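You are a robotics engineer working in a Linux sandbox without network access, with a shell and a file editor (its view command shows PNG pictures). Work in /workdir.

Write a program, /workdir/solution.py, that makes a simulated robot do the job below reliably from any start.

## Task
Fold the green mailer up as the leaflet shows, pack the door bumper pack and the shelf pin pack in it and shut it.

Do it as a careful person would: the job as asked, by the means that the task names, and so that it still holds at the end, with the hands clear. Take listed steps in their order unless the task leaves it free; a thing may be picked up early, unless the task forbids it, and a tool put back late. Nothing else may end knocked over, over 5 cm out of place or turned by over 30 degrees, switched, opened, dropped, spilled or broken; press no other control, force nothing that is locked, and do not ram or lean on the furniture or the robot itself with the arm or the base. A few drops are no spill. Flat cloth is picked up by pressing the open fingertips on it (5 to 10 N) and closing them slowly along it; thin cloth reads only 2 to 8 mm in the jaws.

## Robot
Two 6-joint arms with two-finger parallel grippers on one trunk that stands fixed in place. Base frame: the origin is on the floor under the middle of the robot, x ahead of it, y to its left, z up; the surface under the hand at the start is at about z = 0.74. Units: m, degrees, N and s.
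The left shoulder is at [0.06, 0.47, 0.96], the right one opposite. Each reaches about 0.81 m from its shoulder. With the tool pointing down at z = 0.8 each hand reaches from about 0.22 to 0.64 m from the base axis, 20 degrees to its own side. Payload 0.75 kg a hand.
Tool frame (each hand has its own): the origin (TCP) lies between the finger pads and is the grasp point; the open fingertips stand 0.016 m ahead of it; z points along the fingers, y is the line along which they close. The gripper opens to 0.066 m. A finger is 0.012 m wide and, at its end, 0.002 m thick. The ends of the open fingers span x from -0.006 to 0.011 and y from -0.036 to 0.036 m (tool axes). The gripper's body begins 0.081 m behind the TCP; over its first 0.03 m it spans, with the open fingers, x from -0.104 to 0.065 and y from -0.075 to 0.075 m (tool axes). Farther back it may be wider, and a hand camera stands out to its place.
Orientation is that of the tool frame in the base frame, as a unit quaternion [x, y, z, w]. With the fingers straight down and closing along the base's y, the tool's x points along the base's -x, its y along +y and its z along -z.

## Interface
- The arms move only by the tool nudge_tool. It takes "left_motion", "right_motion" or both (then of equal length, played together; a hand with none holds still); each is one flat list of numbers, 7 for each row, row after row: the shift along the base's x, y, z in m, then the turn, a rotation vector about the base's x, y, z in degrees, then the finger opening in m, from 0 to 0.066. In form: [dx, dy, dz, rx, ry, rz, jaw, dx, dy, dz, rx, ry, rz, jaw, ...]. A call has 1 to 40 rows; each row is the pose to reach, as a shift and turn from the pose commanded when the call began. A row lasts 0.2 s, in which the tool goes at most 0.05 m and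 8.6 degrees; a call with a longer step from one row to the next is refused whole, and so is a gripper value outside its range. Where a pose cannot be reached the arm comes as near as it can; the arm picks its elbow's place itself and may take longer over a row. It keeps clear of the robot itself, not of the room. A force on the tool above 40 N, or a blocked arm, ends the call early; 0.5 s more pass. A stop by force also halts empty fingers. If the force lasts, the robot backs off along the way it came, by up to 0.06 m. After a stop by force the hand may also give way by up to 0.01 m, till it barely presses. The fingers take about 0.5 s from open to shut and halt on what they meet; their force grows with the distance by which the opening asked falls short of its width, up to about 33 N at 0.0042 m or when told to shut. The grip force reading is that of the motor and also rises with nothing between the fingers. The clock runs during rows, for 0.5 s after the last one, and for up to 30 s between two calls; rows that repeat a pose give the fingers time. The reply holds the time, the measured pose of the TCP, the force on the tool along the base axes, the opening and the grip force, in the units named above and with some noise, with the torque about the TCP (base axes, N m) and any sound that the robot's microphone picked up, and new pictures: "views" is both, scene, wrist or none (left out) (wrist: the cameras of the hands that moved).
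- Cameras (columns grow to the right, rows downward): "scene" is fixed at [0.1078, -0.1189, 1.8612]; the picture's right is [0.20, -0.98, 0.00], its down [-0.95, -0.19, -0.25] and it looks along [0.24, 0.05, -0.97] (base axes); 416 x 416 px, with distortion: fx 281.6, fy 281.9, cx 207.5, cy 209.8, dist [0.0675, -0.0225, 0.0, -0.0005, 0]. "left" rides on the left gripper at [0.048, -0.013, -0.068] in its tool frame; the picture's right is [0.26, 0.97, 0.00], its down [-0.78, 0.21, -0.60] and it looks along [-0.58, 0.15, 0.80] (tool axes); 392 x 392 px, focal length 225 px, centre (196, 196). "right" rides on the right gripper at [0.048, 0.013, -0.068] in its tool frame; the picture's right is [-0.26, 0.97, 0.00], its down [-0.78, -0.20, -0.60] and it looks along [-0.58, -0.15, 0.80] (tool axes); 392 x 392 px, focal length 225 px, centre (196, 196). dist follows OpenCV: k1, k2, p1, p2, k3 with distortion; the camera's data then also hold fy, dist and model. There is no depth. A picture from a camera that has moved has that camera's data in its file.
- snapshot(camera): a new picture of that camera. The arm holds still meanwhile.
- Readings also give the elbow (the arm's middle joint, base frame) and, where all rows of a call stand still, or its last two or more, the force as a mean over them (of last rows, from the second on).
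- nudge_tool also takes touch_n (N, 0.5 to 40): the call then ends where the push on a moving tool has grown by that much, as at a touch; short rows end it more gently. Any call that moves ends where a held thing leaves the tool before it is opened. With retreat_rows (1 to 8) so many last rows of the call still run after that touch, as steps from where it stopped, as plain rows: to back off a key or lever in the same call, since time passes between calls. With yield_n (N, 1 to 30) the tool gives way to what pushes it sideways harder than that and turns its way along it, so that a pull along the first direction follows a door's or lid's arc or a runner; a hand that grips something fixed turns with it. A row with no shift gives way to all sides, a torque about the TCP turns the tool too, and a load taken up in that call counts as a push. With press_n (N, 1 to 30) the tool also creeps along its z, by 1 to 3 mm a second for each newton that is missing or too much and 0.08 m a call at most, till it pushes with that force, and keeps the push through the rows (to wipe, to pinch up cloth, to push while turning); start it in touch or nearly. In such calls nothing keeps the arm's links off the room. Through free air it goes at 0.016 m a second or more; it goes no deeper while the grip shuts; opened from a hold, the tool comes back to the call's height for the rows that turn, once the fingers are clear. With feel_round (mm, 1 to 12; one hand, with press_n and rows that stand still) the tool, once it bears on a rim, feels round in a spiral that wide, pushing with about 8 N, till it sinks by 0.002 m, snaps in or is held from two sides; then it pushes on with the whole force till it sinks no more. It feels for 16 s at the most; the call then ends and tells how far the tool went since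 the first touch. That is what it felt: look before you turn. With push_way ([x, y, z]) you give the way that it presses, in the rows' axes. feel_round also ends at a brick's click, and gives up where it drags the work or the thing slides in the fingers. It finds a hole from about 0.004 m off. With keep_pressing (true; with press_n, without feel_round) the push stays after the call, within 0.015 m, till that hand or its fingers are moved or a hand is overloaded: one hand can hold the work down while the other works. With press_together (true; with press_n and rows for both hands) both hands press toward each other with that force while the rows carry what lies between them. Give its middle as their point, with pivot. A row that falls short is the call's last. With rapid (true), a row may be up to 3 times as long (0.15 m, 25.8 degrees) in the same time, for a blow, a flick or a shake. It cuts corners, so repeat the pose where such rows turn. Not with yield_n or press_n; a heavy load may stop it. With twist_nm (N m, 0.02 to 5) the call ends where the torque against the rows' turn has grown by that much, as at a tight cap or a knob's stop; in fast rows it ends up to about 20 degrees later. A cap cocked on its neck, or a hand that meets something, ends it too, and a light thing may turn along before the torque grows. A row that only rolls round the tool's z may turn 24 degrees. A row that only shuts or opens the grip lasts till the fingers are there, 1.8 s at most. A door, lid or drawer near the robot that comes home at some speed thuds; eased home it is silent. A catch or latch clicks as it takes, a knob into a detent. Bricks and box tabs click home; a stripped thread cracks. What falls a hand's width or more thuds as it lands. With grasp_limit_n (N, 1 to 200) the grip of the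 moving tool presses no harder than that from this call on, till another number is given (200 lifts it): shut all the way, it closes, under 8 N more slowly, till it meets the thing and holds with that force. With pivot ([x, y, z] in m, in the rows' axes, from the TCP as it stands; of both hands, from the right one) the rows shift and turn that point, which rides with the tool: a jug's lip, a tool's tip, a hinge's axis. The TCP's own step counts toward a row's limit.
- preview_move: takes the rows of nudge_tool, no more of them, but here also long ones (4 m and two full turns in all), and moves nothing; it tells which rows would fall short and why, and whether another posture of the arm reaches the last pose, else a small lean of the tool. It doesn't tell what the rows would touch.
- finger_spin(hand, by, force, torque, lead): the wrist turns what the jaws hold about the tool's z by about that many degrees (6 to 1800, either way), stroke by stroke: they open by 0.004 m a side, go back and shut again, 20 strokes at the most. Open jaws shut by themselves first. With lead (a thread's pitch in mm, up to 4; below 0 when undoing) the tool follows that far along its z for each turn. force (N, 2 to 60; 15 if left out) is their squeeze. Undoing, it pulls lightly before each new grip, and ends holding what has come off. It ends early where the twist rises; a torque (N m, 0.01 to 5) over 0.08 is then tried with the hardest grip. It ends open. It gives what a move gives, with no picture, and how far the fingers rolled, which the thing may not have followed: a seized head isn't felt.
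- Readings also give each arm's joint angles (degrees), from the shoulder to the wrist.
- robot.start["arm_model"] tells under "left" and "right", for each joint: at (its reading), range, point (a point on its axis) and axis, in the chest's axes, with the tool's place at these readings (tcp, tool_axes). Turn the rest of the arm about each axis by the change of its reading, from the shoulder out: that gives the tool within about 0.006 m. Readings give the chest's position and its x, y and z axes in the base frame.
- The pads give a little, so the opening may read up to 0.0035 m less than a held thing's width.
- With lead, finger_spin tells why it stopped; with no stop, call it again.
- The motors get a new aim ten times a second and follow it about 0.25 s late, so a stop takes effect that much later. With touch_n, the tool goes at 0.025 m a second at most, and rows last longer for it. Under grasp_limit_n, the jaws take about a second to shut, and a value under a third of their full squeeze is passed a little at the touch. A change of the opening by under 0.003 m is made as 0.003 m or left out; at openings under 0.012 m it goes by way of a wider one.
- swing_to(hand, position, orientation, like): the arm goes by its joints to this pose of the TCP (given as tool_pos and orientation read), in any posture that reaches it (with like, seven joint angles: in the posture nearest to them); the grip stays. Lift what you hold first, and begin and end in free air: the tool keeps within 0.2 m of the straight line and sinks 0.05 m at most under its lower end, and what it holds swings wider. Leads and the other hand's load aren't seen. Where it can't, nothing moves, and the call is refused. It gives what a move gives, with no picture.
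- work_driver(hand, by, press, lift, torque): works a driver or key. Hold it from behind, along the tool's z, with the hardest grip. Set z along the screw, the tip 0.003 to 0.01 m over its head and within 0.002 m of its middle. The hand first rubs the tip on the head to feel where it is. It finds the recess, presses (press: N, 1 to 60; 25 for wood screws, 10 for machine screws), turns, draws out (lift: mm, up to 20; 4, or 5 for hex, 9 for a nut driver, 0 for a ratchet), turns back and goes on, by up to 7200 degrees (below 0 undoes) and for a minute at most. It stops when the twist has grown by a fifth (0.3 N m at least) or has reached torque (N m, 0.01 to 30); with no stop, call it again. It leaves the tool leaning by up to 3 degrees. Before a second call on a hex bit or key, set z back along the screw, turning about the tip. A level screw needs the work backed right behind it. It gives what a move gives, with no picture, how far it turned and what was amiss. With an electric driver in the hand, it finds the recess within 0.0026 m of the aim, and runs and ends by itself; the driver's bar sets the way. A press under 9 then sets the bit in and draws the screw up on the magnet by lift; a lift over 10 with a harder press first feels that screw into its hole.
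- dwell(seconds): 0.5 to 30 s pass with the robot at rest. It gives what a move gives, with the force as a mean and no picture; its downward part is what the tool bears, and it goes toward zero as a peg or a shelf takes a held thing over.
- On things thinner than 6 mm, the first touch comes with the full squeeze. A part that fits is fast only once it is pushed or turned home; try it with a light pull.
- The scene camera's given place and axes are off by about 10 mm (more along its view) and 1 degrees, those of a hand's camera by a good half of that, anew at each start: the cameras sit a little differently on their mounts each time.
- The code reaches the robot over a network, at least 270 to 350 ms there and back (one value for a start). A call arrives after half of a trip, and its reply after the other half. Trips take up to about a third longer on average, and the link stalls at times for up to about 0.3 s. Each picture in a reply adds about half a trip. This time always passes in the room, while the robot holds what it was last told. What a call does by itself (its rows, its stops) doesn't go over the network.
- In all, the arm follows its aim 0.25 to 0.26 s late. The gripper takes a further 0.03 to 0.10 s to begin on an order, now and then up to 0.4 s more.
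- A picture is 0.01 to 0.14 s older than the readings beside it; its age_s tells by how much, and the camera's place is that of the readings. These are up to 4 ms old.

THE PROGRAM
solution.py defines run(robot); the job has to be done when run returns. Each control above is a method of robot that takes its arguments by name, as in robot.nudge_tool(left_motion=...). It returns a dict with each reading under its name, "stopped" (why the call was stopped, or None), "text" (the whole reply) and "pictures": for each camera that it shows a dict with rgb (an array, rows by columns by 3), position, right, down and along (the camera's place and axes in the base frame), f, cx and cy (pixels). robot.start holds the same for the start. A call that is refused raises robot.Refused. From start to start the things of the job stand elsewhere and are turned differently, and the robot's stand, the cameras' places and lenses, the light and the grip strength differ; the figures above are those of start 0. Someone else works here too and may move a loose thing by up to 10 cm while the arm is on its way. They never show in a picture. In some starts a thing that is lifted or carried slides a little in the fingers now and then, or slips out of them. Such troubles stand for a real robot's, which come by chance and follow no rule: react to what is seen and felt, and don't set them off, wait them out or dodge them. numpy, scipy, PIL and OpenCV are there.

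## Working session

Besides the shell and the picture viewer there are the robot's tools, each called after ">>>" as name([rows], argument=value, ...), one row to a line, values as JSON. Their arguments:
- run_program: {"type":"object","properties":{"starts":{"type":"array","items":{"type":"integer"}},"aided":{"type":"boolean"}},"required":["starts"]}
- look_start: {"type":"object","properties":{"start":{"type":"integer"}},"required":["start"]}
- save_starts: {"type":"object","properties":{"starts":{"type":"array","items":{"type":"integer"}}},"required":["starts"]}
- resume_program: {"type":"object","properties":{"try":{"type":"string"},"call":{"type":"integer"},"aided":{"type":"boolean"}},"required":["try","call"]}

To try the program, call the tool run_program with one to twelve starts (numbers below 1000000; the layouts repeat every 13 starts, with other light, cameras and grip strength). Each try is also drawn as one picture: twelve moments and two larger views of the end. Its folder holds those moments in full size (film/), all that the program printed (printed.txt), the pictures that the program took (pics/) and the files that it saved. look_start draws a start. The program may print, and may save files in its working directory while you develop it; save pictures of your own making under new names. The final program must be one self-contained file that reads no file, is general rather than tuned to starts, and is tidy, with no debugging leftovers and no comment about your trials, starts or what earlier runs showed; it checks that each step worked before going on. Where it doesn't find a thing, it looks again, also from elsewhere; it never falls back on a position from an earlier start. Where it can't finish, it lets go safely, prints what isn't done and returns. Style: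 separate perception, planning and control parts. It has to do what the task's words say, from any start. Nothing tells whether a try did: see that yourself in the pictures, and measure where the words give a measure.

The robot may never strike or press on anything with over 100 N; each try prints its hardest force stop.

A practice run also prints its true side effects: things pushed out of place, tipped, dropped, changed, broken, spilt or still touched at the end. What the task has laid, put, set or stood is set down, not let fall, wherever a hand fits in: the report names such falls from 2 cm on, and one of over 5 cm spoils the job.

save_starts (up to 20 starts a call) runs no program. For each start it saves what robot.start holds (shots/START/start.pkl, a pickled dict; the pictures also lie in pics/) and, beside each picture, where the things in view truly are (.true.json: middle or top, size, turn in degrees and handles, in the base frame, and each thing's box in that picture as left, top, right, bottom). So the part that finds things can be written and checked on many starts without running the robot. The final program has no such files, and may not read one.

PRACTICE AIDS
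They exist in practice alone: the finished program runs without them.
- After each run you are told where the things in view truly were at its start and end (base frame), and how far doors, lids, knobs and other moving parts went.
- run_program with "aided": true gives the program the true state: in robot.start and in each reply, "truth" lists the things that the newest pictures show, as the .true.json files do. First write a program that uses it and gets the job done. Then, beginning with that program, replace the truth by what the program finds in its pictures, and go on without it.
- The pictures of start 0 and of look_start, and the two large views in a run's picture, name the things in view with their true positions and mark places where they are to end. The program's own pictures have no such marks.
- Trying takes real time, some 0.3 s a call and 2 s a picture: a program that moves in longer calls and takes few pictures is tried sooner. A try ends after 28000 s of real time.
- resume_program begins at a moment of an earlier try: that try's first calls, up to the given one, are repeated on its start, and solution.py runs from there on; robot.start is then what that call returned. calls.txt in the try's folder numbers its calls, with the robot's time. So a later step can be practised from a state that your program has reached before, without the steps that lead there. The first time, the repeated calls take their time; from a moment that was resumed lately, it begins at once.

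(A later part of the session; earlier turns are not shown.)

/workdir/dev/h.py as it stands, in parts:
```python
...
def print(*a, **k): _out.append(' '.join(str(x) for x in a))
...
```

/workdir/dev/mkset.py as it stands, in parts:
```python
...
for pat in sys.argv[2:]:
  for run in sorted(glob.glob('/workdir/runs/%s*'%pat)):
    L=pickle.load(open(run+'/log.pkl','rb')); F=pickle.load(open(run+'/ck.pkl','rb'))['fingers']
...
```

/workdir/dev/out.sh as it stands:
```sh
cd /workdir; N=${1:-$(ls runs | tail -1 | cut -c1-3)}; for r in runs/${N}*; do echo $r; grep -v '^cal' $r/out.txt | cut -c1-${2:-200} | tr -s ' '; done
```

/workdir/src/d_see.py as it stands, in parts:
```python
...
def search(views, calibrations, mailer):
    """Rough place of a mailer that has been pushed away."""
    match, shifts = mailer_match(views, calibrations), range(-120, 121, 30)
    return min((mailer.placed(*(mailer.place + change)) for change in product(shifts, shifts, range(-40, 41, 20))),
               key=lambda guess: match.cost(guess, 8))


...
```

>>> run_program(starts=[33,28,21,22], aided=true)

```text
start 33: the program ran to its end; ended at 180 s after 61 calls; force stops 0; side effects: none; picture: runs/053_start33/film.png
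truly, at the start (base frame, m): green mailer middle [0.292, 0.019, 0.741], turned -62.0 degrees; door bumper pack middle [0.235, -0.256, 0.749], turned -99.0 degrees; green mailer inside top [0.296, 0.021, 0.743], turned -62.0 degrees; shelf pin pack middle [0.267, 0.354, 0.749], turned -77.0 degrees; green mailer left lid wing middle [0.407, 0.21, 0.741], turned to 0.0 degrees (shut 90.0, open 0.0); green mailer left back ear middle [0.316, 0.176, 0.741], turned to 0.0 degrees (shut 90.0, open 0.0); green mailer left wall top middle [0.213, 0.169, 0.741], turned to 0.0 degrees (shut 90.0, open 0.0); green mailer left outer wall middle [0.229, 0.138, 0.741], turned to 0.0 degrees (shut 90.0, open 0.0); green mailer left inner wall middle [0.197, 0.199, 0.741], turned to 0.0 degrees (shut 90.0, open 0.0); green mailer lid middle [0.46, 0.107, 0.741], turned to 0.0 degrees (shut 90.0, open 0.0); green mailer back wall middle [0.377, 0.063, 0.741], turned to -0.0 degrees (shut 90.0, open 0.0); green mailer tuck flap middle [0.54, 0.149, 0.741], turned to -0.0 degrees (shut 90.0, open 0.0); green mailer right front ear middle [0.269, -0.139, 0.741], turned to -0.0 degrees (shut 90.0, open 0.0); green mailer front wall middle [0.208, -0.026, 0.741], turned to 0.0 degrees (shut 90.0, open 0.0); green mailer right outer wall middle [0.355, -0.101, 0.741], turned to 0.0 degrees (shut 90.0, open 0.0); green mailer right wall top middle [0.371, -0.132, 0.741], turned to 0.0 degrees (shut 90.0, open 0.0)
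truly, at the end (base frame, m): green mailer middle [0.292, 0.019, 0.741], turned -62.0 degrees; door bumper pack middle [0.235, -0.256, 0.749], turned -99.0 degrees; green mailer inside top [0.296, 0.021, 0.743], turned -62.0 degrees; shelf pin pack middle [0.344, 0.448, 0.749], turned 1.0 degrees; green mailer right back ear middle [0.435, -0.051, 0.741], turned to 0.0 degrees (shut 90.0, open 0.0); green mailer right wall top middle [0.371, -0.132, 0.741], turned to 0.0 degrees (shut 90.0, open 0.0); green mailer right inner wall middle [0.387, -0.162, 0.741], turned to 0.0 degrees (shut 90.0, open 0.0); green mailer right outer wall middle [0.355, -0.101, 0.741], turned to 0.0 degrees (shut 90.0, open 0.0); green mailer right lid wing middle [0.515, 0.005, 0.741], turned to 0.0 degrees (shut 90.0, open 0.0); green mailer left wall top middle [0.213, 0.169, 0.741], turned to 0.0 degrees (shut 90.0, open 0.0); green mailer left inner wall middle [0.197, 0.199, 0.741], turned to 0.0 degrees (shut 90.0, open 0.0); green mailer left outer wall middle [0.229, 0.138, 0.741], turned to 0.0 degrees (shut 90.0, open 0.0); green mailer right front ear middle [0.269, -0.139, 0.741], turned to -0.0 degrees (shut 90.0, open 0.0); green mailer back wall middle [0.377, 0.063, 0.741], turned to -0.0 degrees (shut 90.0, open 0.0); green mailer left back ear middle [0.316, 0.176, 0.741], turned to 0.0 degrees (shut 90.0, open 0.0); green mailer lid middle [0.46, 0.107, 0.741], turned to 0.0 degrees (shut 90.0, open 0.0)
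truly, parts that move: green mailer left lid wing turns from 90 (shut) to 0 (open) degrees: 0 at the start, 0 to 0 on the way, 0 at the end; green mailer left back ear turns from 90 (shut) to 0 (open) degrees: 0 at the start, 0 to 0 on the way, 0 at the end; green mailer left wall top turns from 90 (shut) to 0 (open) degrees: 0 at the start, 0 to 0 on the way, 0 at the end; green mailer left outer wall turns from 90 (shut) to 0 (open) degrees: 0 at the start, 0 to 0 on the way, 0 at the end; green mailer left inner wall turns from 90 (shut) to 0 (open) degrees: 0 at the start, 0 to 0 on the way, 0 at the end; green mailer lid turns from 90 (shut) to 0 (open) degrees: 0 at the start, 0 to 0 on the way, 0 at the end; green mailer back wall turns from 90 (shut) to 0 (open) degrees: -0 at the start, -0 to -0 on the way, -0 at the end; green mailer tuck flap turns from 90 (shut) to 0 (open) degrees: -0 at the start, -0 to -0 on the way, -0 at the end

start 28: the program ran to its end; ended at 1827 s after 669 calls; force stops 0; side effects: none; picture: runs/053_start28/film.png
truly, at the start (base frame, m): green mailer middle [0.391, 0.169, 0.741], turned -59.0 degrees; door bumper pack middle [0.458, -0.232, 0.749], turned -157.0 degrees; green mailer inside top [0.394, 0.171, 0.743], turned -59.0 degrees; shelf pin pack middle [0.522, 0.496, 0.749], turned 164.0 degrees; green mailer right front ear middle [0.378, 0.01, 0.741], turned to -0.0 degrees (shut 90.0, open 0.0); green mailer front wall middle [0.31, 0.119, 0.741], turned to 0.0 degrees (shut 90.0, open 0.0); green mailer left back ear middle [0.404, 0.328, 0.741], turned to 0.0 degrees (shut 90.0, open 0.0); green mailer left outer wall middle [0.32, 0.284, 0.741], turned to 0.0 degrees (shut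 90.0, open 0.0); green mailer left wall top middle [0.302, 0.314, 0.741], turned to 0.0 degrees (shut 90.0, open 0.0); green mailer left lid wing middle [0.493, 0.367, 0.741], turned to 0.0 degrees (shut 90.0, open 0.0); green mailer left inner wall middle [0.284, 0.343, 0.741], turned to 0.0 degrees (shut 90.0, open 0.0); green mailer right outer wall middle [0.461, 0.054, 0.741], turned to 0.0 degrees (shut 90.0, open 0.0); green mailer back wall middle [0.473, 0.219, 0.741], turned to -0.0 degrees (shut 90.0, open 0.0); green mailer right wall top middle [0.48, 0.024, 0.741], turned to 0.0 degrees (shut 90.0, open 0.0); green mailer right inner wall middle [0.497, -0.005, 0.741], turned to 0.0 degrees (shut 90.0, open 0.0); green mailer lid middle [0.553, 0.268, 0.741], turned to -0.0 degrees (shut 90.0, open 0.0)
truly, at the end (base frame, m): green mailer middle [0.352, -0.011, 0.741], turned -85.0 degrees; door bumper pack middle [0.37, -0.124, 0.765], turned 5.0 degrees; green mailer inside top [0.356, -0.011, 0.743], turned -85.0 degrees; shelf pin pack middle [0.35, 0.024, 0.752], turned 5.0 degrees; green mailer right lid wing middle [0.437, -0.097, 0.871], turned to 88.8 degrees (shut 90.0, open 0.0); green mailer tuck flap middle [0.463, -0.002, 0.933], turned to 70.4 degrees (shut 90.0, open 0.0); green mailer left lid wing middle [0.422, 0.097, 0.87], turned to 66.4 degrees (shut 90.0, open 0.0); green mailer right wall top middle [0.361, -0.111, 0.805], turned to 87.4 degrees (shut 90.0, open 0.0); green mailer left wall top middle [0.344, 0.089, 0.805], turned to 81.1 degrees (shut 90.0, open 0.0); green mailer left front ear middle [0.308, 0.086, 0.772], turned to 89.6 degrees (shut 90.0, open 0.0); green mailer lid middle [0.448, -0.003, 0.858], turned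 to -31.4 degrees (shut 90.0, open 0.0); green mailer left outer wall middle [0.343, 0.092, 0.773], turned to 89.6 degrees (shut 90.0, open 0.0); green mailer left inner wall middle [0.344, 0.085, 0.775], turned to 98.2 degrees (shut 90.0, open 0.0); green mailer right outer wall middle [0.361, -0.114, 0.773], turned to 89.6 degrees (shut 90.0, open 0.0); green mailer right inner wall middle [0.36, -0.107, 0.774], turned to 91.9 degrees (shut 90.0, open 0.0); green mailer front wall middle [0.288, -0.017, 0.773], turned to 89.5 degrees (shut 90.0, open 0.0)
truly, parts that move: green mailer right front ear turns from 90 (shut) to 0 (open) degrees: -0 at the start, -50.4 to 157.9 on the way, 89.6 at the end; green mailer front wall turns from 90 (shut) to 0 (open) degrees: 0 at the start, 0 to 152.5 on the way, 89.5 at the end; green mailer left back ear turns from 90 (shut) to 0 (open) degrees: 0 at the start, -30.3 to 149 on the way, 89.6 at the end; green mailer left outer wall turns from 90 (shut) to 0 (open) degrees: 0 at the start, 0 to 90.7 on the way, 89.6 at the end; green mailer left wall top turns from 90 (shut) to 0 (open) degrees: 0 at the start, 0 to 98.5 on the way, 81.1 at the end; green mailer left lid wing turns from 90 (shut) to 0 (open) degrees: 0 at the start, -12.9 to 148.7 on the way, 66.4 at the end; green mailer left inner wall turns from 90 (shut) to 0 (open) degrees: 0 at the start, 0 to 115.7 on the way, 98.2 at the end; green mailer right outer wall turns from 90 (shut) to 0 (open) degrees: 0 at the start, -1.8 to 91.1 on the way, 89.6 at the end

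start 21: the program ran to its end; ended at 1734 s after 595 calls; force stops 8, the hardest at 54 N; side effects: none; picture: runs/053_start21/film.png
truly, at the start (base frame, m): green mailer middle [0.278, -0.066, 0.741], turned -101.0 degrees; door bumper pack middle [0.35, -0.409, 0.749], turned -67.0 degrees; green mailer inside top [0.282, -0.067, 0.743], turned -101.0 degrees; shelf pin pack middle [0.407, 0.286, 0.749], turned 27.0 degrees; green mailer right lid wing middle [0.442, -0.217, 0.741], turned to 0.0 degrees (shut 90.0, open 0.0); green mailer right back ear middle [0.345, -0.211, 0.741], turned to 0.0 degrees (shut 90.0, open 0.0); green mailer left outer wall middle [0.305, 0.066, 0.741], turned to 0.0 degrees (shut 90.0, open 0.0); green mailer left wall top middle [0.312, 0.1, 0.741], turned to 0.0 degrees (shut 90.0, open 0.0); green mailer left front ear middle [0.211, 0.079, 0.741], turned to -0.0 degrees (shut 90.0, open 0.0); green mailer left inner wall middle [0.318, 0.134, 0.741], turned to 0.0 degrees (shut 90.0, open 0.0); green mailer right wall top middle [0.244, -0.233, 0.741], turned to 0.0 degrees (shut 90.0, open 0.0); green mailer right outer wall middle [0.251, -0.198, 0.741], turned to 0.0 degrees (shut 90.0, open 0.0); green mailer right inner wall middle [0.237, -0.266, 0.741], turned to 0.0 degrees (shut 90.0, open 0.0); green mailer left back ear middle [0.396, 0.041, 0.741], turned to 0.0 degrees (shut 90.0, open 0.0); green mailer lid middle [0.464, -0.104, 0.741], turned to -0.0 degrees (shut 90.0, open 0.0); green mailer back wall middle [0.372, -0.085, 0.741], turned to -0.0 degrees (shut 90.0, open 0.0)
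truly, at the end (base frame, m): green mailer middle [0.392, -0.087, 0.805], turned -56.0 degrees; door bumper pack middle [0.35, -0.409, 0.749], turned -67.0 degrees; green mailer inside top [0.394, -0.086, 0.801], turned -56.0 degrees; shelf pin pack middle [0.333, 0.451, 0.749], turned 1.0 degrees; green mailer right front ear middle [0.473, -0.153, 0.84], turned to 89.6 degrees (shut 90.0, open 0.0); green mailer front wall middle [0.418, -0.07, 0.869], turned to 91.2 degrees (shut 90.0, open 0.0); green mailer left outer wall middle [0.36, 0.016, 0.805], turned to 89.7 degrees (shut 90.0, open 0.0); green mailer right outer wall middle [0.477, -0.155, 0.805], turned to 89.6 degrees (shut 90.0, open 0.0); green mailer left lid wing middle [0.445, 0.061, 0.765], turned to 87.7 degrees (shut 90.0, open 0.0); green mailer right lid wing middle [0.562, -0.112, 0.742], turned to 0.5 degrees (shut 90.0, open 0.0); green mailer lid middle [0.496, -0.017, 0.742], turned to -0.0 degrees (shut 90.0, open 0.0); green mailer tuck flap middle [0.555, 0.023, 0.768], turned to 70.4 degrees (shut 90.0, open 0.0); mailer leaflet middle [0.651, -0.531, 0.873], turned -84.0 degrees
truly, parts that move: green mailer right lid wing turns from 90 (shut) to 0 (open) degrees: 0 at the start, 0 to 0.5 on the way, 0.5 at the end; green mailer right back ear turns from 90 (shut) to 0 (open) degrees: 0 at the start, -46.4 to 151 on the way, 89.6 at the end; green mailer left outer wall turns from 90 (shut) to 0 (open) degrees: 0 at the start, 0 to 90.7 on the way, 89.7 at the end; green mailer left wall top turns from 90 (shut) to 0 (open) degrees: 0 at the start, 0 to 98.4 on the way, 79.9 at the end; green mailer left front ear turns from 90 (shut) to 0 (open) degrees: -0 at the start, -44.5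 to 151 on the way, 89.6 at the end; green mailer left inner wall turns from 90 (shut) to 0 (open) degrees: 0 at the start, 0 to 116.6 on the way, 99.3 at the end; green mailer right wall top turns from 90 (shut) to 0 (open) degrees: 0 at the start, -0.2 to 98.9 on the way, 80.8 at the end; green mailer right outer wall turns from 90 (shut) to 0 (open) degrees: 0 at the start, -1.2 to 90.9 on the way, 89.6 at the end

start 22: the program ran to its end; ended at 1956 s after 652 calls; force stops 0; side effects: none; picture: runs/053_start22/film.png
truly, at the start (base frame, m): green mailer middle [0.32, 0.009, 0.741], turned -112.0 degrees; door bumper pack middle [0.571, -0.246, 0.749], turned -29.0 degrees; green mailer inside top [0.324, 0.008, 0.743], turned -112.0 degrees; shelf pin pack middle [0.293, 0.286, 0.749], turned 86.0 degrees; green mailer left outer wall middle [0.371, 0.134, 0.741], turned to 0.0 degrees (shut 90.0, open 0.0); green mailer left front ear middle [0.281, 0.164, 0.741], turned to -0.0 degrees (shut 90.0, open 0.0); green mailer right back ear middle [0.359, -0.145, 0.741], turned to 0.0 degrees (shut 90.0, open 0.0); green mailer left wall top middle [0.384, 0.167, 0.741], turned to 0.0 degrees (shut 90.0, open 0.0); green mailer right outer wall middle [0.27, -0.116, 0.741], turned to 0.0 degrees (shut 90.0, open 0.0); green mailer right wall top middle [0.256, -0.148, 0.741], turned to 0.0 degrees (shut 90.0, open 0.0); green mailer left inner wall middle [0.397, 0.199, 0.741], turned to 0.0 degrees (shut 90.0, open 0.0); green mailer right inner wall middle [0.244, -0.18, 0.741], turned to 0.0 degrees (shut 90.0, open 0.0); green mailer front wall middle [0.232, 0.045, 0.741], turned to 0.0 degrees (shut 90.0, open 0.0);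 green mailer left back ear middle [0.456, 0.093, 0.741], turned to 0.0 degrees (shut 90.0, open 0.0); green mailer back wall middle [0.409, -0.027, 0.741], turned to -0.0 degrees (shut 90.0, open 0.0); green mailer right lid wing middle [0.454, -0.169, 0.741], turned to 0.0 degrees (shut 90.0, open 0.0)
truly, at the end (base frame, m): green mailer middle [0.287, -0.02, 0.741], turned -79.0 degrees; door bumper pack middle [0.309, -0.058, 0.752], turned 10.0 degrees; green mailer inside top [0.291, -0.019, 0.743], turned -79.0 degrees; shelf pin pack middle [0.299, 0.023, 0.752], turned 8.0 degrees; green mailer right lid wing middle [0.337, -0.106, 0.865], turned to 86.0 degrees (shut 90.0, open 0.0); green mailer tuck flap middle [0.308, -0.016, 0.928], turned to 85.3 degrees (shut 90.0, open 0.0); green mailer left lid wing middle [0.302, 0.084, 0.865], turned to 70.8 degrees (shut 90.0, open 0.0); green mailer left wall top middle [0.268, 0.078, 0.804], turned to 93.6 degrees (shut 90.0, open 0.0); green mailer right wall top middle [0.306, -0.119, 0.805], turned to 80.5 degrees (shut 90.0, open 0.0); green mailer lid middle [0.342, -0.01, 0.867], turned to 5.2 degrees (shut 90.0, open 0.0); green mailer left front ear middle [0.234, 0.071, 0.772], turned to 89.6 degrees (shut 90.0, open 0.0); green mailer left outer wall middle [0.268, 0.081, 0.773], turned to 89.6 degrees (shut 90.0, open 0.0); green mailer left inner wall middle [0.269, 0.074, 0.773], turned to 85.7 degrees (shut 90.0, open 0.0); green mailer right outer wall middle [0.307, -0.122, 0.773], turned to 89.6 degrees (shut 90.0, open 0.0); green mailer right inner wall middle [0.306, -0.115, 0.775], turned to 98.8 degrees (shut 90.0, open 0.0); green mailer front wall middle [0.224, -0.032, 0.773],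 turned to 89.9 degrees (shut 90.0, open 0.0)
truly, parts that move: green mailer left outer wall turns from 90 (shut) to 0 (open) degrees: 0 at the start, 0 to 91.5 on the way, 89.6 at the end; green mailer left front ear turns from 90 (shut) to 0 (open) degrees: -0 at the start, -38.2 to 149.6 on the way, 89.6 at the end; green mailer right back ear turns from 90 (shut) to 0 (open) degrees: 0 at the start, -64.8 to 152.6 on the way, 89.6 at the end; green mailer left wall top turns from 90 (shut) to 0 (open) degrees: 0 at the start, 0 to 99.4 on the way, 93.6 at the end; green mailer right outer wall turns from 90 (shut) to 0 (open) degrees: 0 at the start, -1.8 to 91.4 on the way, 89.6 at the end; green mailer right wall top turns from 90 (shut) to 0 (open) degrees: 0 at the start, -0.2 to 98.7 on the way, 80.5 at the end; green mailer left inner wall turns from 90 (shut) to 0 (open) degrees: 0 at the start, -0.1 to 111.8 on the way, 85.7 at the end; green mailer right inner wall turns from 90 (shut) to 0 (open) degrees: 0 at the start, 0 to 116.7 on the way, 98.8 at the end
```

```bash
cd /workdir; sh dev/out.sh 053_start33 170 | tail -22; sh dev/out.sh 053_start28 190 | sed -n '/step 7/,$p'
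```

```text
runs/053_start33
== step 0 find the mailer call 0 t 0
30 S2 @293 20 -62.2 | mf0.10 e1.0 1.0 0.1 
== step 1 clear the packs away call 30 t 100
32 PACK shelf true [267. 354. 749.] -77.0 0 seen (array([264., 356.]), 104)
45 S2 @294 20 -62.4 | mf0.10 e0.8 0.4 -0.2 
47 PACK door true [ 235. -256. 749.] -99.0 0 seen None
49 PACK door true [ 235. -256. 749.] -99.0 0 seen None
51 PACK door true [ 235. -256. 749.] -99.0 0 seen None
53 PACK door true [ 235. -256. 749.] -99.0 0 seen None
55 PACK door true [ 235. -256. 749.] -99.0 0 seen None
57 PACK door true [ 235. -256. 749.] -99.0 0 seen None
59 PACK door true [ 235. -256. 749.] -99.0 0 seen None
61 PACK door true [ 235. -256. 749.] -99.0 0 seen None
1763, in run < 1336, in park_packs < 1199, in achieve < 1330, in clear < 1290, in seek_pack <run_path>.Trouble: the door bumper pack is not to be seen
== step 7 lock the right side wall call 292 t 880
307 S2 @363 80 -89.9 front=92 back=81 lid=-33 lfe=87 lbe=87 lo=46 lt=5 li=4 lw=7 rfe=92 rbe=90 ro=47 rt=7 ri=7 | mf0.04 e0.3 -0.6 -0.2 
318 over @362 81 -89.7 front=91 back=86 lfe=89 lbe=88 lo=47 lt=6 rfe=93 rbe=92 ro=90.5 rt=98.4 ri=56 | miss [1.2 3.9 5.4] F [ 4.5 -2. 3.3] op 29.6
326 shut @360 84 -90.3 back=91 lfe=89 lbe=92 lo=46 lt=6 li=4 lw=7 rfe=90 rbe=90 ro=90.2 rt=65.7 ri=114.2 | miss [-0.8 0.8 0.2] F [-4. 3.2 -1.6] op 8.2
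330 grip 25 @360 84 -90.2 front=91 back=91 lid=-34 lt=6 li=4 lw=7 rfe=90 rbe=90 ro=89.9 rt=72.8 ri=107.3 | miss [ 0. 0.9 -0.4] F [-0.4 0.2 25.4] op 8.3
332 grip 22 @360 84 -90.2 front=91 back=91 lid=-34 lt=6 li=4 lw=7 rfe=90 rbe=90 ro=89.8 rt=77.2 ri=103.1 | miss [ 0. 1. -0.6] F [-3.5 2.2 25.6] op 8.5
 sound 333 01, 0.0002, 1.0]] heard: click, click
334 grip 19 @359 83 -90.2 front=91 back=91 lid=-34 lt=6 li=4 lw=7 rfe=90 rbe=90 ro=89.7 rt=81.8 ri=98.6 | miss [ 0.3 0.2 -5.4] F [-6.8 3.5 20.1] op 8.7
339 S2 @358 81 -89.9 front=92 back=90 lid=-33 lfe=87 lbe=87 lo=46 lt=5 li=4 lw=8 rfe=92 rbe=90 ro=90.0 rt=90.0 ri=90.0 | mf0.05 e0.1 -0.4 -0.3 rt+8 ri-8
== step 8 lock the left side wall call 339 t 1021
351 over @358 82 -89.7 front=91 back=91 lfe=90 lbe=90 lo=90.3 lt=98.5 li=55 rfe=90 rbe=90 ro=89.6 rt=81.5 ri=97.8 | miss [1.2 1.8 2.6] F [-1. -1. 3.2] op 31.9
355 shut @357 81 -90.2 front=91 back=91 lid=-33 lfe=90 lbe=90 lo=90.2 lt=64.1 li=115.7 rbe=90 ro=89.6 rt=81.5 ri=97.8 TILT1 | miss [0.2 1. 2.1] F [ 2.4 2.7 -0.8] op 8.2
358 grip 25 @357 81 -90.5 front=91 back=91 lid=-33 lfe=90 lbe=90 lo=90.0 lt=68.6 li=111.4 rbe=90 ro=89.6 rt=81.5 ri=97.8 TILT1 | miss [-0.1 0.5 -0.3] F [ 1.9 2.1 23.6] op 8.2
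360 grip 22 @356 82 -90.3 front=91 back=91 lid=-33 lfe=90 lbe=90 lo=90.0 lt=71.3 li=108.8 rbe=90 ro=89.6 rt=81.5 ri=97.8 | miss [-0.3 0.2 -0.4] F [ 1.1 1.7 23. ] op 8.3
 sound 361 2, -0.0002, 1.0]] heard: click, click
362 grip 19 @356 82 -90.3 front=91 back=91 lid=-33 lfe=90 lbe=90 lo=89.7 lt=81.2 li=99.1 rbe=90 ro=89.6 rt=81.5 ri=97.8 | miss [-0.5 -0.2 -1.8] F [ 2.8 2.7 21.4] op 8.6
368 S2 @357 82 -90.5 front=90 back=89 lid=-31 lfe=87 lbe=87 lo=90.0 lt=90.0 li=90.0 lw=8 rfe=92 rbe=90 ro=90.0 rt=90.0 ri=90.0 | mf0.05 e0.7 -0.3 -0.2 back-2 lt+9 li-8 rt+8 ri-8
== step 9 fold the tuck flap call 368 t 1100
386 S2 @357 82 -90.4 front=90 back=89 lid=-30 tuck=71 lt=90.0 lw=5 rt=90.0 | mf0.06 e1.1 -0.4 -0.1 lt+9 li-8 lw+8 rt+8 ri-8
== step 10 fold the wings call 386 t 1169
398 held @357 83 -90.4 front=91 back=90 lid=-31 tuck=70 lt=81.1 lw=149 rt=81.5 | miss [3.1 0.2 0.1] F [-2. -1.6 1.5] op 27.0
405 S2 @358 82 -90.6 front=90 back=89 lid=-30 tuck=71 lt=90.0 lw=83 rt=90.0 | mf0.06 e1.1 -0.8 -0.1 lt+9 li-8 rt+8 ri-8
416 held @362 88 -94.1 front=91 back=90 lid=-30 tuck=70 lt=81.1 rt=81.5 rw=152 | miss [-2.8 -1.3 0.9] F [ 2.3 -0.4 1.4] op 25.4
422 S2 @363 88 -93.8 front=90 back=89 lid=-30 tuck=71 lt=90.0 lw=87 rt=90.0 rw=87 | mf0.08 e0.9 0.7 0.4 lt+9 li-8 lw+20 rt+8 ri-8
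== step 11 put the packs in call 422 t 1299
424 PACK shelf true [522. 496. 749.] 164.0 0 seen (array([534., 489.]), 160)
434 S2 @351 -7 -84.1 front=90 back=89 lid=-30 tuck=70 lt=90.0 lw=84 rt=90.0 rw=87 | mf0.11 e0.4 -0.1 0.2 lt+9 li-8 lw+18 rt+8 ri-8
436 PACK shelf true [522. 496. 749.] 164.0 0 seen (array([516., 500.]), 164)
451 S2 @350 -6 -84.1 front=90 back=89 lid=-30 tuck=69 lt=90.0 lw=82 rt=90.0 rw=87 | mf0.12 e0.2 0.2 0.2 lt+9 li-8 lw+16 rt+8 ri-8
453 PACK shelf true [350. 27. 752.] 5.0 0 seen (array([349., 29.]), 5)
455 PACK door true [ 353. -376. 749.] 180.0 0 seen (array([ 338., -361.]), 16)
457 PACK door true [ 353. -376. 749.] 180.0 0 seen (array([ 363., -375.]), 0)
Backing off, as the door bumper pack is not between the fingers
479 S2 @339 68 -72.7 front=90 back=89 lid=-30 tuck=71 lt=90.0 lw=67 rt=90.0 rw=87 | mf0.12 e0.9 0.2 -0.2 lt+9 li-8
482 S2 @339 67 -72.6 front=90 back=89 lid=-30 tuck=71 lt=90.0 lw=66 rt=90.0 rw=88 | mf0.08 e0.9 -0.4 -0.1 lt+9 li-8
484 PACK door true [376. -69. 765.] 14.0 90 seen None
494 S2 @351 -10 -84.6 front=90 back=89 lid=-30 tuck=71 lt=90.0 lw=67 rt=90.0 rw=88 | mf0.12 e0.5 -0.8 -0.2 lt+9 li-8
496 PACK door true [ 370. -124. 765.] 5.0 90 seen None
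498 PACK door true [ 370. -124. 765.] 5.0 90 seen None
500 PACK door true [ 370. -124. 765.] 5.0 90 seen (array([376., -93.]), 168)
502 PACK door true [ 370. -124. 765.] 5.0 90 seen None
504 PACK door true [ 370. -124. 765.] 5.0 90 seen None
506 PACK door true [ 370. -124. 765.] 5.0 90 seen None
508 PACK door true [ 370. -124. 765.] 5.0 90 seen None
510 PACK door true [ 370. -124. 765.] 5.0 90 seen (array([ 380., -107.]), 23)
512 PACK door true [ 370. -124. 765.] 5.0 90 seen None
514 PACK door true [ 370. -124. 765.] 5.0 90 seen None
516 PACK door true [ 370. -124. 765.] 5.0 90 seen None
518 PACK door true [ 370. -124. 765.] 5.0 90 seen None
Backing off, as the door bumper pack is not to be seen
527 S2 @351 -9 -84.7 front=90 back=89 lid=-30 tuck=71 lt=90.0 lw=66 rt=90.0 rw=88 | mf0.12 e0.4 -0.5 -0.2 lt+9 li-8
529 PACK door true [ 370. -124. 765.] 5.0 90 seen None
531 PACK door true [ 370. -124. 765.] 5.0 90 seen None
533 PACK door true [ 370. -124. 765.] 5.0 90 seen None
535 PACK door true [ 370. -124. 765.] 5.0 90 seen (array([375., -86.]), 34)
537 PACK door true [ 370. -124. 765.] 5.0 90 seen None
539 PACK door true [ 370. -124. 765.] 5.0 90 seen None
541 PACK door true [ 370. -124. 765.] 5.0 90 seen None
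543 PACK door true [ 370. -124. 765.] 5.0 90 seen None
545 PACK door true [ 370. -124. 765.] 5.0 90 seen (array([ 380., -107.]), 24)
547 PACK door true [ 370. -124. 765.] 5.0 90 seen None
549 PACK door true [ 370. -124. 765.] 5.0 90 seen None
551 PACK door true [ 370. -124. 765.] 5.0 90 seen None
553 PACK door true [ 370. -124. 765.] 5.0 90 seen None
Backing off, as the door bumper pack is not to be seen
562 S2 @351 -9 -84.6 front=90 back=89 lid=-30 tuck=70 lt=90.0 lw=66 rt=90.0 rw=88 | mf0.12 e0.3 -0.6 -0.2 lt+9 li-8
564 PACK door true [ 370. -124. 765.] 5.0 90 seen None
566 PACK door true [ 370. -124. 765.] 5.0 90 seen None
568 PACK door true [ 370. -124. 765.] 5.0 90 seen None
570 PACK door true [ 370. -124. 765.] 5.0 90 seen (array([375., -89.]), 35)
572 PACK door true [ 370. -124. 765.] 5.0 90 seen None
574 PACK door true [ 370. -124. 765.] 5.0 90 seen None
576 PACK door true [ 370. -124. 765.] 5.0 90 seen None
578 PACK door true [ 370. -124. 765.] 5.0 90 seen None
580 PACK door true [ 370. -124. 765.] 5.0 90 seen (array([ 380., -107.]), 22)
582 PACK door true [ 370. -124. 765.] 5.0 90 seen None
584 PACK door true [ 370. -124. 765.] 5.0 90 seen None
586 PACK door true [ 370. -124. 765.] 5.0 90 seen None
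588 PACK door true [ 370. -124. 765.] 5.0 90 seen None
Backing off, as the door bumper pack is not to be seen
597 S2 @351 -10 -84.6 front=90 back=89 lid=-30 tuck=71 lt=90.0 lw=66 rt=90.0 rw=88 | mf0.12 e0.4 -0.8 -0.2 lt+9 li-8
599 PACK door true [ 370. -124. 765.] 5.0 90 seen None
601 PACK door true [ 370. -124. 765.] 5.0 90 seen None
603 PACK door true [ 370. -124. 765.] 5.0 90 seen None
605 PACK door true [ 370. -124. 765.] 5.0 90 seen (array([375., -89.]), 35)
607 PACK door true [ 370. -124. 765.] 5.0 90 seen None
609 PACK door true [ 370. -124. 765.] 5.0 90 seen None
611 PACK door true [ 370. -124. 765.] 5.0 90 seen None
613 PACK door true [ 370. -124. 765.] 5.0 90 seen None
615 PACK door true [ 370. -124. 765.] 5.0 90 seen (array([ 380., -107.]), 23)
617 PACK door true [ 370. -124. 765.] 5.0 90 seen None
619 PACK door true [ 370. -124. 765.] 5.0 90 seen None
621 PACK door true [ 370. -124. 765.] 5.0 90 seen None
623 PACK door true [ 370. -124. 765.] 5.0 90 seen None
Backing off, as the door bumper pack is not to be seen
632 S2 @351 -9 -84.7 front=90 back=89 lid=-30 tuck=71 lt=90.0 lw=66 rt=90.0 rw=88 | mf0.12 e0.5 -0.7 -0.2 lt+9 li-8
634 PACK door true [ 370. -124. 765.] 5.0 90 seen None
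636 PACK door true [ 370. -124. 765.] 5.0 90 seen None
638 PACK door true [ 370. -124. 765.] 5.0 90 seen None
640 PACK door true [ 370. -124. 765.] 5.0 90 seen (array([374., -92.]), 34)
642 PACK door true [ 370. -124. 765.] 5.0 90 seen None
644 PACK door true [ 370. -124. 765.] 5.0 90 seen None
646 PACK door true [ 370. -124. 765.] 5.0 90 seen None
648 PACK door true [ 370. -124. 765.] 5.0 90 seen None
650 PACK door true [ 370. -124. 765.] 5.0 90 seen (array([ 381., -107.]), 24)
652 PACK door true [ 370. -124. 765.] 5.0 90 seen None
654 PACK door true [ 370. -124. 765.] 5.0 90 seen None
656 PACK door true [ 370. -124. 765.] 5.0 90 seen None
658 PACK door true [ 370. -124. 765.] 5.0 90 seen None
Backing off, as the door bumper pack is not to be seen
667 S2 @351 -9 -84.7 front=90 back=89 lid=-30 tuck=71 lt=90.0 lw=66 rt=90.0 rw=88 | mf0.12 e0.6 -0.7 -0.2 lt+9 li-8
669 PACK door true [ 370. -124. 765.] 5.0 90 seen None
1763, in run < 1356, in pack < 1208, in achieve <run_path>.Trouble: it did not work in 6 tries
```

```bash
cd /workdir; cat > dev/o.py <<'E'
# o.py RUN [from step] [to step] [w=width] [n=max lines]: compact out.txt
import sys,glob,re
a=[x for x in sys.argv[1:] if '=' not in x]; o=dict(x.split('=') for x in sys.argv[1:] if '=' in x)
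lo,hi=int(a[1]) if len(a)>1 else 0,int(a[2]) if len(a)>2 else 99
for r in sorted(glob.glob('/workdir/runs/%s*'%a[0])):
    print('#',r.split('/')[-1]); step=0; seen={}; out=[]; prev={}
    for l in open(r+'/out.txt'):
        l=' '.join(l.split())
        if l.startswith('cal'): continue
        m=re.match(r'== step (\d+) .* call (\d+)',l)
        if m: step=int(m[1]); l='== %s c%s'%(m[1],m[2])
        l=re.sub(r' [lr][ti][+-]\d+| [lr][oti]=90\.0','',l).replace('(array(','').replace('])',']').replace('.,',',').replace('. ',' ').replace('.]',']')
        if l.startswith('sound'): l='sound %s %s'%(l.split()[1],l.split('heard:')[-1])
        if '@' in l and 'full' not in o:
            kind='S' if re.match(r'\d+ S\d',l) else 'T'; p=prev.setdefault(kind,{})
            def f(m):
                k,v=m[1],float(m[2]); same=k in p and abs(p[k]-v)<(1.5 if kind=='T' else 2.5) and step>=lo
                if not same and lo<=step: p[k]=v
                return '' if same else m[0]
            l=re.sub(r' (\w+)=(-?[\d.]+)',f,l)
        if not lo<=step<=hi and 'Trouble' not in l and 'Error' not in l: continue
        k=re.sub(r'^\d+ ','',l); seen[k]=seen.get(k,0)+1
        if seen[k]>2 or (seen[k]>1 and 'PACK' in k): continue
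        if 'g' in o and not re.search(o['g'],l): continue
        out.append(l[:int(o.get('w',190))])
    n=int(o.get('n',70)); print('\n'.join(out if len(out)<=n else out[:n-3]+['...']+out[-2:]))
E
python3 dev/o.py 053_start21 0 12 n=75; python3 dev/o.py 053_start22 7 12 n=90
```

```text
# 053_start21
== 0 c0
30 S2 @281 -66 -101.8 | mf0.04 e3.1 -0.4 -0.4
== 1 c30
32 PACK shelf true [407 286 749] 27.0 0 seen [414, 284], 26)
45 S2 @281 -67 -101.8 | mf0.05 e0.3 -0.5 0.1
== 2 c45
55 S2 @424 85 -70.7 | mf0.01 e-1.5 0.0 -0.2
65 S2 @415 86 -80.2 | mf0.01 e-1.3 0.4 -0.0
== 3 c65
73 S1 @415 82 -80.2 | mf0.01 e-1.5 -3.1 -0.1
79 S1 @414 82 -80.1 front=19 | mf0.00 e-1.9 -3.0 -0.1
84 held @416 85 -80.1 front=151 lfe=-44 rfe=-44 | miss [ 4.9 0.3 -0.6] F [ 6.5 -7.9 9.2] op 31.8
89 S2 @415 86 -80.1 front=89 lfe=-22 rfe=-22 | mf0.02 e-1.0 0.4 -0.0
== 4 c89
99 S2 @337 36 -88.8 | mf0.02 e-0.5 0.1 -0.3
107 S1 @337 36 -88.8 | mf0.01 e-0.2 -0.2 -0.3
113 S1 @337 37 -88.9 lw=29 | mf0.00 e-0.5 0.6 -0.4
132 held @338 36 -88.2 lid=-64 lfe=-23 lbe=-46 rfe=-23 rbe=-46 | miss [-0.7 1.6 4.2] F [-4 -1.6 14.8] op 1.8
139 S2 @337 36 -88.2 back=82 lid=-37 lbe=-24 lw=9 rbe=-22 | mf0.02 e-0.6 0.4 -0.0 back-5
== 5 c139
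149 S2 @359 76 -90.7 | mf0.02 e-0.9 0.3 -0.3
171 S2 @359 76 -90.7 front=86 back=77 lfe=89 lbe=89 lw=12 | mf0.02 e-1.4 0.3 -0.2
193 S2 @359 77 -90.7 back=74 rfe=93 rbe=90 | mf0.02 e-1.0 0.5 -0.3
== 6 c193
202 S1 @359 76 -90.9 front=83 | mf0.01 e-1.2 0.4 -0.4
208 S1 @359 76 -90.8 li=10 | mf0.01 e-1.2 0.1 -0.4 front-2
217 S2 @359 76 -90.7 lo=49 lt=6 li=5 | mf0.02 e-1.2 0.7 -0.1
225 S1 @359 76 -90.3 | mf0.01 e-1.1 -0.1 0.2
231 S1 @360 77 -89.9 ri=8 | mf0.01 e-0.8 -0.2 0.2
239 S2 @359 77 -90.3 ro=48 rt=6 | mf0.02 e-0.9 0.7 -0.2
== 7 c239
254 S2 @359 77 -90.2 front=90 back=83 | mf0.02 e-1.0 0.6 -0.1
265 over @360 77 -90.1 front=90 back=86 lid=-37 lfe=89 lbe=89 lo=48 lt=6 rfe=93 rbe=90 ro=90.4 rt=98.8 ri=53 | miss [0.2 3.3 4.5] F [ 6.3 -4 4.1] op 31.5
273 shut @358 79 -90.4 back=91 li=6 lw=9 rt=65.4 ri=114.5 | miss [-0.4 0.3 0.6] F [-5.8 4.1 -2.6] op 8.0
277 grip 25 @357 79 -90.2 rt=69.8 ri=110.3 | miss [ 0.2 0.1 -0.1] F [-1.4 1.6 28.7] op 8.3
sound 278  click, click
279 grip 22 @357 79 -90.4 rt=80.6 ri=99.8 | miss [ 0.4 -0 -1.3] F [-3.1 2.6 27.8] op 8.5
284 S2 @356 79 -90.2 back=91 | mf0.02 e-0.8 0.5 -0.1 lw+4
== 8 c284
296 over @357 79 -90.1 lo=89.4 lt=98.3 li=58 | miss [-0.1 1.8 2.5] F [-2.6 -2.6 4.2] op 29.7
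300 shut @357 79 -90.1 lt=63.2 li=116.6 TILT1 | miss [0.3 1.5 1.5] F [ 3.2 2.6 -2.5] op 8.0
303 grip 25 @357 79 -89.8 lt=64.8 li=115.1 | miss [-0.3 1.7 -0 ] F [ 2.7 2.6 24.9] op 8.0
305 grip 22 @357 79 -89.8 lt=70.7 li=109.4 | miss [-0.7 1.3 -0.6] F [ 1.7 2.9 21.5] op 8.5
sound 306  click, click
307 grip 19 @357 79 -89.8 lt=80.1 li=100.2 | miss [-0.6 1.4 -1.3] F [ 1.4 1.3 23.4] op 8.5
313 S2 @355 80 -90.3 lid=-33 | mf0.02 e-1.1 0.7 -0.3 back-2
== 9 c313
331 S2 @355 80 -90.1 tuck=71 | mf0.02 e-1.3 0.8 -0.2 lw+14
== 10 c331
343 held @367 75 -97.3 lid=-30 tuck=70 lw=102 | miss [-19.9 13.2 0.7] F [-9.1 -2.7 1.5] op 27.0
350 S2 @366 76 -97.4 lid=-26 tuck=68 lw=61 | mf0.02 e-0.9 0.4 0.0 back-2 lid+4
360 S2 @359 81 -90.3 | mf0.03 e-1.0 0.4 -0.0 back-2 lid+4
373 held @373 75 -98.5 lid=-27 lw=81 | miss [-28.1 19 0.7] F [-8.8 -1.9 1.5] op 0.0
380 S2 @383 50 -95.0 lid=-11 tuck=72 | mf0.04 e3.6 -9.9 0.9 back-2 tuck+11
390 S2 @361 83 -90.4 tuck=61 | mf0.03 e-1.1 0.6 0.0
403 held @367 88 -87.6 back=89 lid=-13 tuck=66 lw=172 | miss [-3.6 2.9 1 ] F [-2.9 -3.1 3.4] op 8.5
410 S2 @367 86 -87.0 lid=-15 tuck=64 lw=83 | mf0.03 e-0.5 -0.3 -0.0
Backing off, as a move was cut short: stopped in row 6 (left hand): the force on the tool passed its limit at 42 N (the readings are from after the stop); the commanded pose is now the measu
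423 S2 @417 103 -113.6 tuck=68 lw=91 | mf0.04 e-0.9 0.5 0.1
426 S2 @417 103 -113.7 | mf0.04 e-1.0 -0.2 0.0
436 S2 @361 85 -89.9 | mf0.03 e-1.5 0.3 -0.0
Backing off, as a move was cut short: stopped in row 5 (left hand): the force on the tool passed its limit at 40 N (the readings are from after the stop); the commanded pose is now the measu
448 S2 @370 77 -82.3 tuck=62 lw=126 rw=16 | mf0.45 e35.3 50.2 -29.3 tuck-8 lw+38 rw+15
448 S2 @375 68 -67.3 lid=11 tuck=34 lw=142 rw=35 | mf0.36 e39.7 41.3 -14.3 lid+10 tuck-37 lw+54 rw+35
451 S2 @372 74 -78.7 lid=2 tuck=58 lw=129 rw=18 | mf0.41 e36.7 47.3 -25.7 tuck-12 lw+41 rw+18
451 S2 @377 68 -67.6 lid=10 tuck=38 lw=136 rw=32 | mf0.36 e42.6 40.7 -14.6 lid+9 tuck-32 lw+48 rw+31
454 S2 @376 70 -74.0 lid=3 tuck=59 lw=128 rw=22 | mf0.39 e40.9 43.1 -21.0 tuck-12 lw+40 rw+22
454 S2 @380 65 -67.9 lid=7 tuck=42 lw=137 rw=31 | mf0.35 e45.2 38.1 -14.9 lid+7 tuck-28 lw+49 rw+30
457 S2 @370 78 -84.0 tuck=65 lw=125 rw=12 | mf0.44 e34.8 50.8 -31.0 tuck-5 lw+37 rw+12
457 S2 @376 68 -67.1 lid=11 tuck=33 lw=142 rw=38 | mf0.34 e40.7 40.5 -14.1 lid+10 tuck-38 lw+54 rw+38
Backing off, as a move was cut short: stopped in row 3 (left hand): the force on the tool passed its limit at 54 N (the readings are from after the stop); the commanded pose is now the measu
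468 S2 @390 42 -61.8 tuck=29 lw=164 | mf0.32 e45.9 36.7 -7.6 lid+11 tuck-41 lw+76 rw+37
...
595 S2 @446 -54 -65.1 | mf0.35 e50.7 34.0 -8.8 lid+13 tuck-42 lw+82 rw+31
1763, in run < 1627, in wings < 1206, in achieve < 1265, in look <run_path>.Trouble: the mailer is not to be made out
# 053_start22
== 7 c309
324 S2 @362 79 -90.8 front=89 back=86 lid=-35 lfe=89 lbe=90 lo=49 li=2 lw=14 rfe=92 rbe=90 ro=50 rt=4 ri=2 | mf0.02 e-0.3 0.1 -0.1 lw+7
335 over @362 79 -90.7 front=89 back=87 lfe=88 lbe=90 lo=48 lt=3 rfe=92 rbe=90 ro=89.6 rt=98.5 ri=55 | miss [-0.1 1.9 4.1] F [ 5.8 -2.4 4.2] op 30.7
343 shut @361 82 -90.7 back=91 lbe=92 li=2 lw=7 rfe=90 rt=63.1 ri=116.7 | miss [-1.5 0.6 1.5] F [-5.5 3.5 -0.3] op 8.0
347 grip 25 @361 81 -90.8 lid=-38 rt=68.6 ri=111.5 | miss [-0.3 0.6 -0.3] F [-3 1.5 27.8] op 8.3
sound 348  click, click
349 grip 22 @361 80 -91.0 rt=80.3 ri=100.1 | miss [ 0.1 0.4 -1.2] F [-2 2.3 26.2] op 8.6
354 S2 @361 81 -90.8 back=90 rt=81.0 ri=99.0 | mf0.02 e0.1 0.4 0.1 lw+9
== 8 c354
366 over @361 80 -90.9 lfe=90 lbe=90 lo=90.4 lt=99.1 li=55 | miss [1.1 1.7 2.8] F [-2.7 -2.1 4.2] op 28.8
370 shut @359 81 -91.1 lt=68.2 li=111.8 | miss [-0 1.1 1.6] F [ 2.1 1.7 -1.4] op 8.0
373 grip 25 @360 81 -90.9 lt=70.8 li=109.3 | miss [-0.1 1 -0.1] F [ 0.9 3.2 22.7] op 8.3
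375 grip 22 @360 81 -90.9 lt=78.1 li=102.2 | miss [-0.4 0.9 -0.6] F [ 4 4.7 20.5] op 8.6
sound 376  click, click
377 grip 19 @360 81 -90.9 lt=80.5 li=99.8 | miss [-0.5 0.9 -0.5] F [ 2.3 1.5 23.2] op 8.6
383 S2 @359 82 -91.3 | mf0.02 e-0.3 0.4 -0.5 back-2 lw+8
== 9 c383
401 S2 @360 82 -91.2 tuck=70 | mf0.03 e-0.0 0.7 -0.3 lw+18
== 10 c401
413 held @360 81 -91.6 lid=-34 tuck=71 lw=12 | miss [ 2.9 -2.4 0.3] F [-2.9 -2.5 0.4] op 26.6
420 S2 @361 82 -91.8 lid=-31 lw=19 | mf0.03 e0.3 0.6 -0.1 lw+7
432 held @360 81 -91.6 lw=149 | miss [ 1.3 -0.9 1.1] F [-2.6 -1.2 2.1] op 25.3
439 S2 @361 81 -91.7 lid=-34 lw=88 | mf0.03 e0.0 -0.3 -0.2 lid+4
450 held @363 84 -93.2 rw=148 | miss [-2.5 0.6 1.6] F [ 3.1 -1.7 1.9] op 26.9
456 S2 @363 85 -93.1 lid=-37 rw=86 | mf0.03 e-0.3 1.0 0.1 lw+18
== 11 c456
458 PACK shelf true [343 452 749] 180.0 0 seen [342, 451], -1)
468 S2 @353 -9 -84.8 | mf0.04 e-0.6 0.4 0.3 lw+15
470 PACK shelf true [343 452 749] 180.0 0 seen [346, 451], -1)
485 S2 @353 -9 -84.8 lw=83 | mf0.05 e-0.5 0.1 0.3 lw+12
487 PACK shelf true [359 25 752] 5.0 0 seen [358, 25], 4)
489 PACK door true [ 358 -376 749] -180.0 0 seen [ 350, -374], 14)
491 PACK door true [ 358 -376 749] -180.0 0 seen [ 359, -374], 0)
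505 S2 @353 -9 -84.8 lw=77 | mf0.05 e-0.7 0.4 0.3 lw+7
507 PACK door true [364 -44 752] 5.0 0 seen [363, -44], 4)
== 12 c507
520 lid @350 -10 -84.2 lid=24 tuck=112 lt=94.9 lw=73 rw=86 | miss [0 4.7 5 ] F [2.4 4 4.8] op 48.6
522 lid @327 -15 -77.9 tuck=142 | miss [1.6 2.7 3 ] F [-0.5 1.3 9 ] op 41.0
524 lid @296 -13 -84.6 tuck=122 lw=69 | miss [0.1 3.9 2.2] F [ 0.1 -0.2 7.1] op 41.0
526 lid @294 -14 -86.1 lid=18 tuck=90 lw=71 TILT4 | miss [ 8.3 20.4 33.1] F [-11.1 -0.3 31.8] op 65.9
532 S2 @281 -10 -82.7 lid=9 tuck=77 lw=73 | mf0.04 e-3.7 0.6 0.1 back-2 lid+4
535 S2 @282 -10 -82.6 | mf0.06 e-3.2 0.7 0.1 back-2 lid+4
545 S2 @353 -8 -84.6 tuck=84 | mf0.12 e-0.8 0.2 -0.3 tuck+20
558 lid @351 -7 -83.5 lid=24 tuck=112 | miss [-0.9 5.3 4.2] F [3.1 5.2 3 ] op 49.3
561 lid @328 -13 -76.6 tuck=142 | miss [1.1 3.5 4.2] F [0.7 1.2 1.2] op 40.0
563 lid @308 -14 -83.8 tuck=129 lw=69 | miss [ 4.8 6.9 14.7] F [0.7 1.6 9.6] op 40.6
565 lid @296 -19 -80.3 lid=12 tuck=91 lw=71 TILT1 | miss [11.6 13 34.5] F [-11.5 -2.2 27.8] op 65.9
571 S2 @292 -20 -89.0 lid=17 tuck=13 lw=58 rw=118 | mf0.20 e1.8 -2.7 -9.3 back-2 lid+12 tuck-72 lw-12 rw+32
574 S2 @289 -16 -79.8 lid=9 tuck=82 lw=62 rw=93 | mf0.08 e-1.8 1.0 -0.2 back-2 lid+4 lw-8 rw+6
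584 S2 @351 -9 -85.1 lid=-2 tuck=91 lw=71 rw=88 | mf0.11 e-1.3 -0.1 -0.2 tuck+23
597 lid @350 -9 -84.2 lid=24 tuck=111 | miss [-0.6 6.4 5.6] F [3.2 5 3.5] op 48.3
600 lid @323 -16 -77.6 lid=21 tuck=143 | miss [1.8 3.2 4.3] F [0.9 0.9 2.3] op 39.4
602 lid @304 -16 -84.9 lid=24 tuck=131 lw=69 | miss [ 5.4 7 15.2] F [2.3 2 9.2] op 40.0
604 lid @292 -22 -79.8 lid=9 tuck=94 lw=71 TILT1 | miss [11.5 12.3 35 ] F [-11.3 -2.1 28.2] op 65.6
610 S2 @285 -20 -79.2 lid=8 tuck=83 | mf0.04 e-4.0 1.0 0.3
613 S2 @286 -20 -79.5 | mf0.07 e-3.4 1.5 0.1
623 S2 @350 -8 -85.6 lid=-2 tuck=87 | mf0.11 e-0.7 0.4 -0.3 tuck+19
636 lid @348 -8 -84.2 lid=24 tuck=113 | miss [-0.6 6.2 4.5] F [3 5.1 3.1] op 48.6
639 lid @324 -13 -78.8 tuck=143 | miss [1.4 3.6 4.2] F [2.2 2.3 2.5] op 39.4
641 lid @305 -15 -84.9 tuck=131 | miss [ 5.2 7.1 16.5] F [-0 0.8 11.4] op 40.0
643 lid @293 -21 -79.6 lid=9 tuck=92 | miss [11.8 13.2 35 ] F [-12.2 -2.1 27.9] op 65.0
649 S2 @286 -19 -78.9 lid=9 tuck=83 lw=74 | mf0.04 e-3.6 1.4 0.4
652 S2 @286 -19 -79.1 | mf0.06 e-3.4 1.7 0.1
1763, in run < 1653, in shut < 1208, in achieve <run_path>.Trouble: it did not work in 4 tries
```

```bash
cd /workdir; cat dev/pics.py | head -20; python3 dev/pics.py 053_start33 4 6 12 47 49 51 c=3 s=0.8
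```

```text
# pics.py RUN n[:cam] ... [s=scale] [c=cols] [z=half width of the crop round the fingertips]
import sys
exec(open('/workdir/dev/chk.py').read())
run=glob.glob('/workdir/runs/%s*'%sys.argv[1])[0]; L=pickle.load(open(run+'/log.pkl','rb')); o=dict(a.split('=') for a in sys.argv[2:] if '=' in a); ims=[]
for a in sys.argv[2:]:
    if '=' in a: continue
    for n,kw,r,i in L:
        if i==int(a):
            for h,p in r['pictures'].items():
                im=p['rgb'][...,::-1]; im=im if h=='scene' else im[::-1,::-1]; z=int(o.get('z',0))
                if h=='scene': im=im[110:290,110:290] if 'full' not in o else im
                elif z: im=im[196-z:196+z,196-z:196+z]
                im=cv2.resize(im,(392,392),interpolation=cv2.INTER_CUBIC); cv2.putText(im,'%d %s'%(i,h),(3,14),0,.5,(0,0,255),1); ims.append(im)
sheet(ims,int(o.get('c',min(4,len(ims)))),float(o.get('s',.8)))
```

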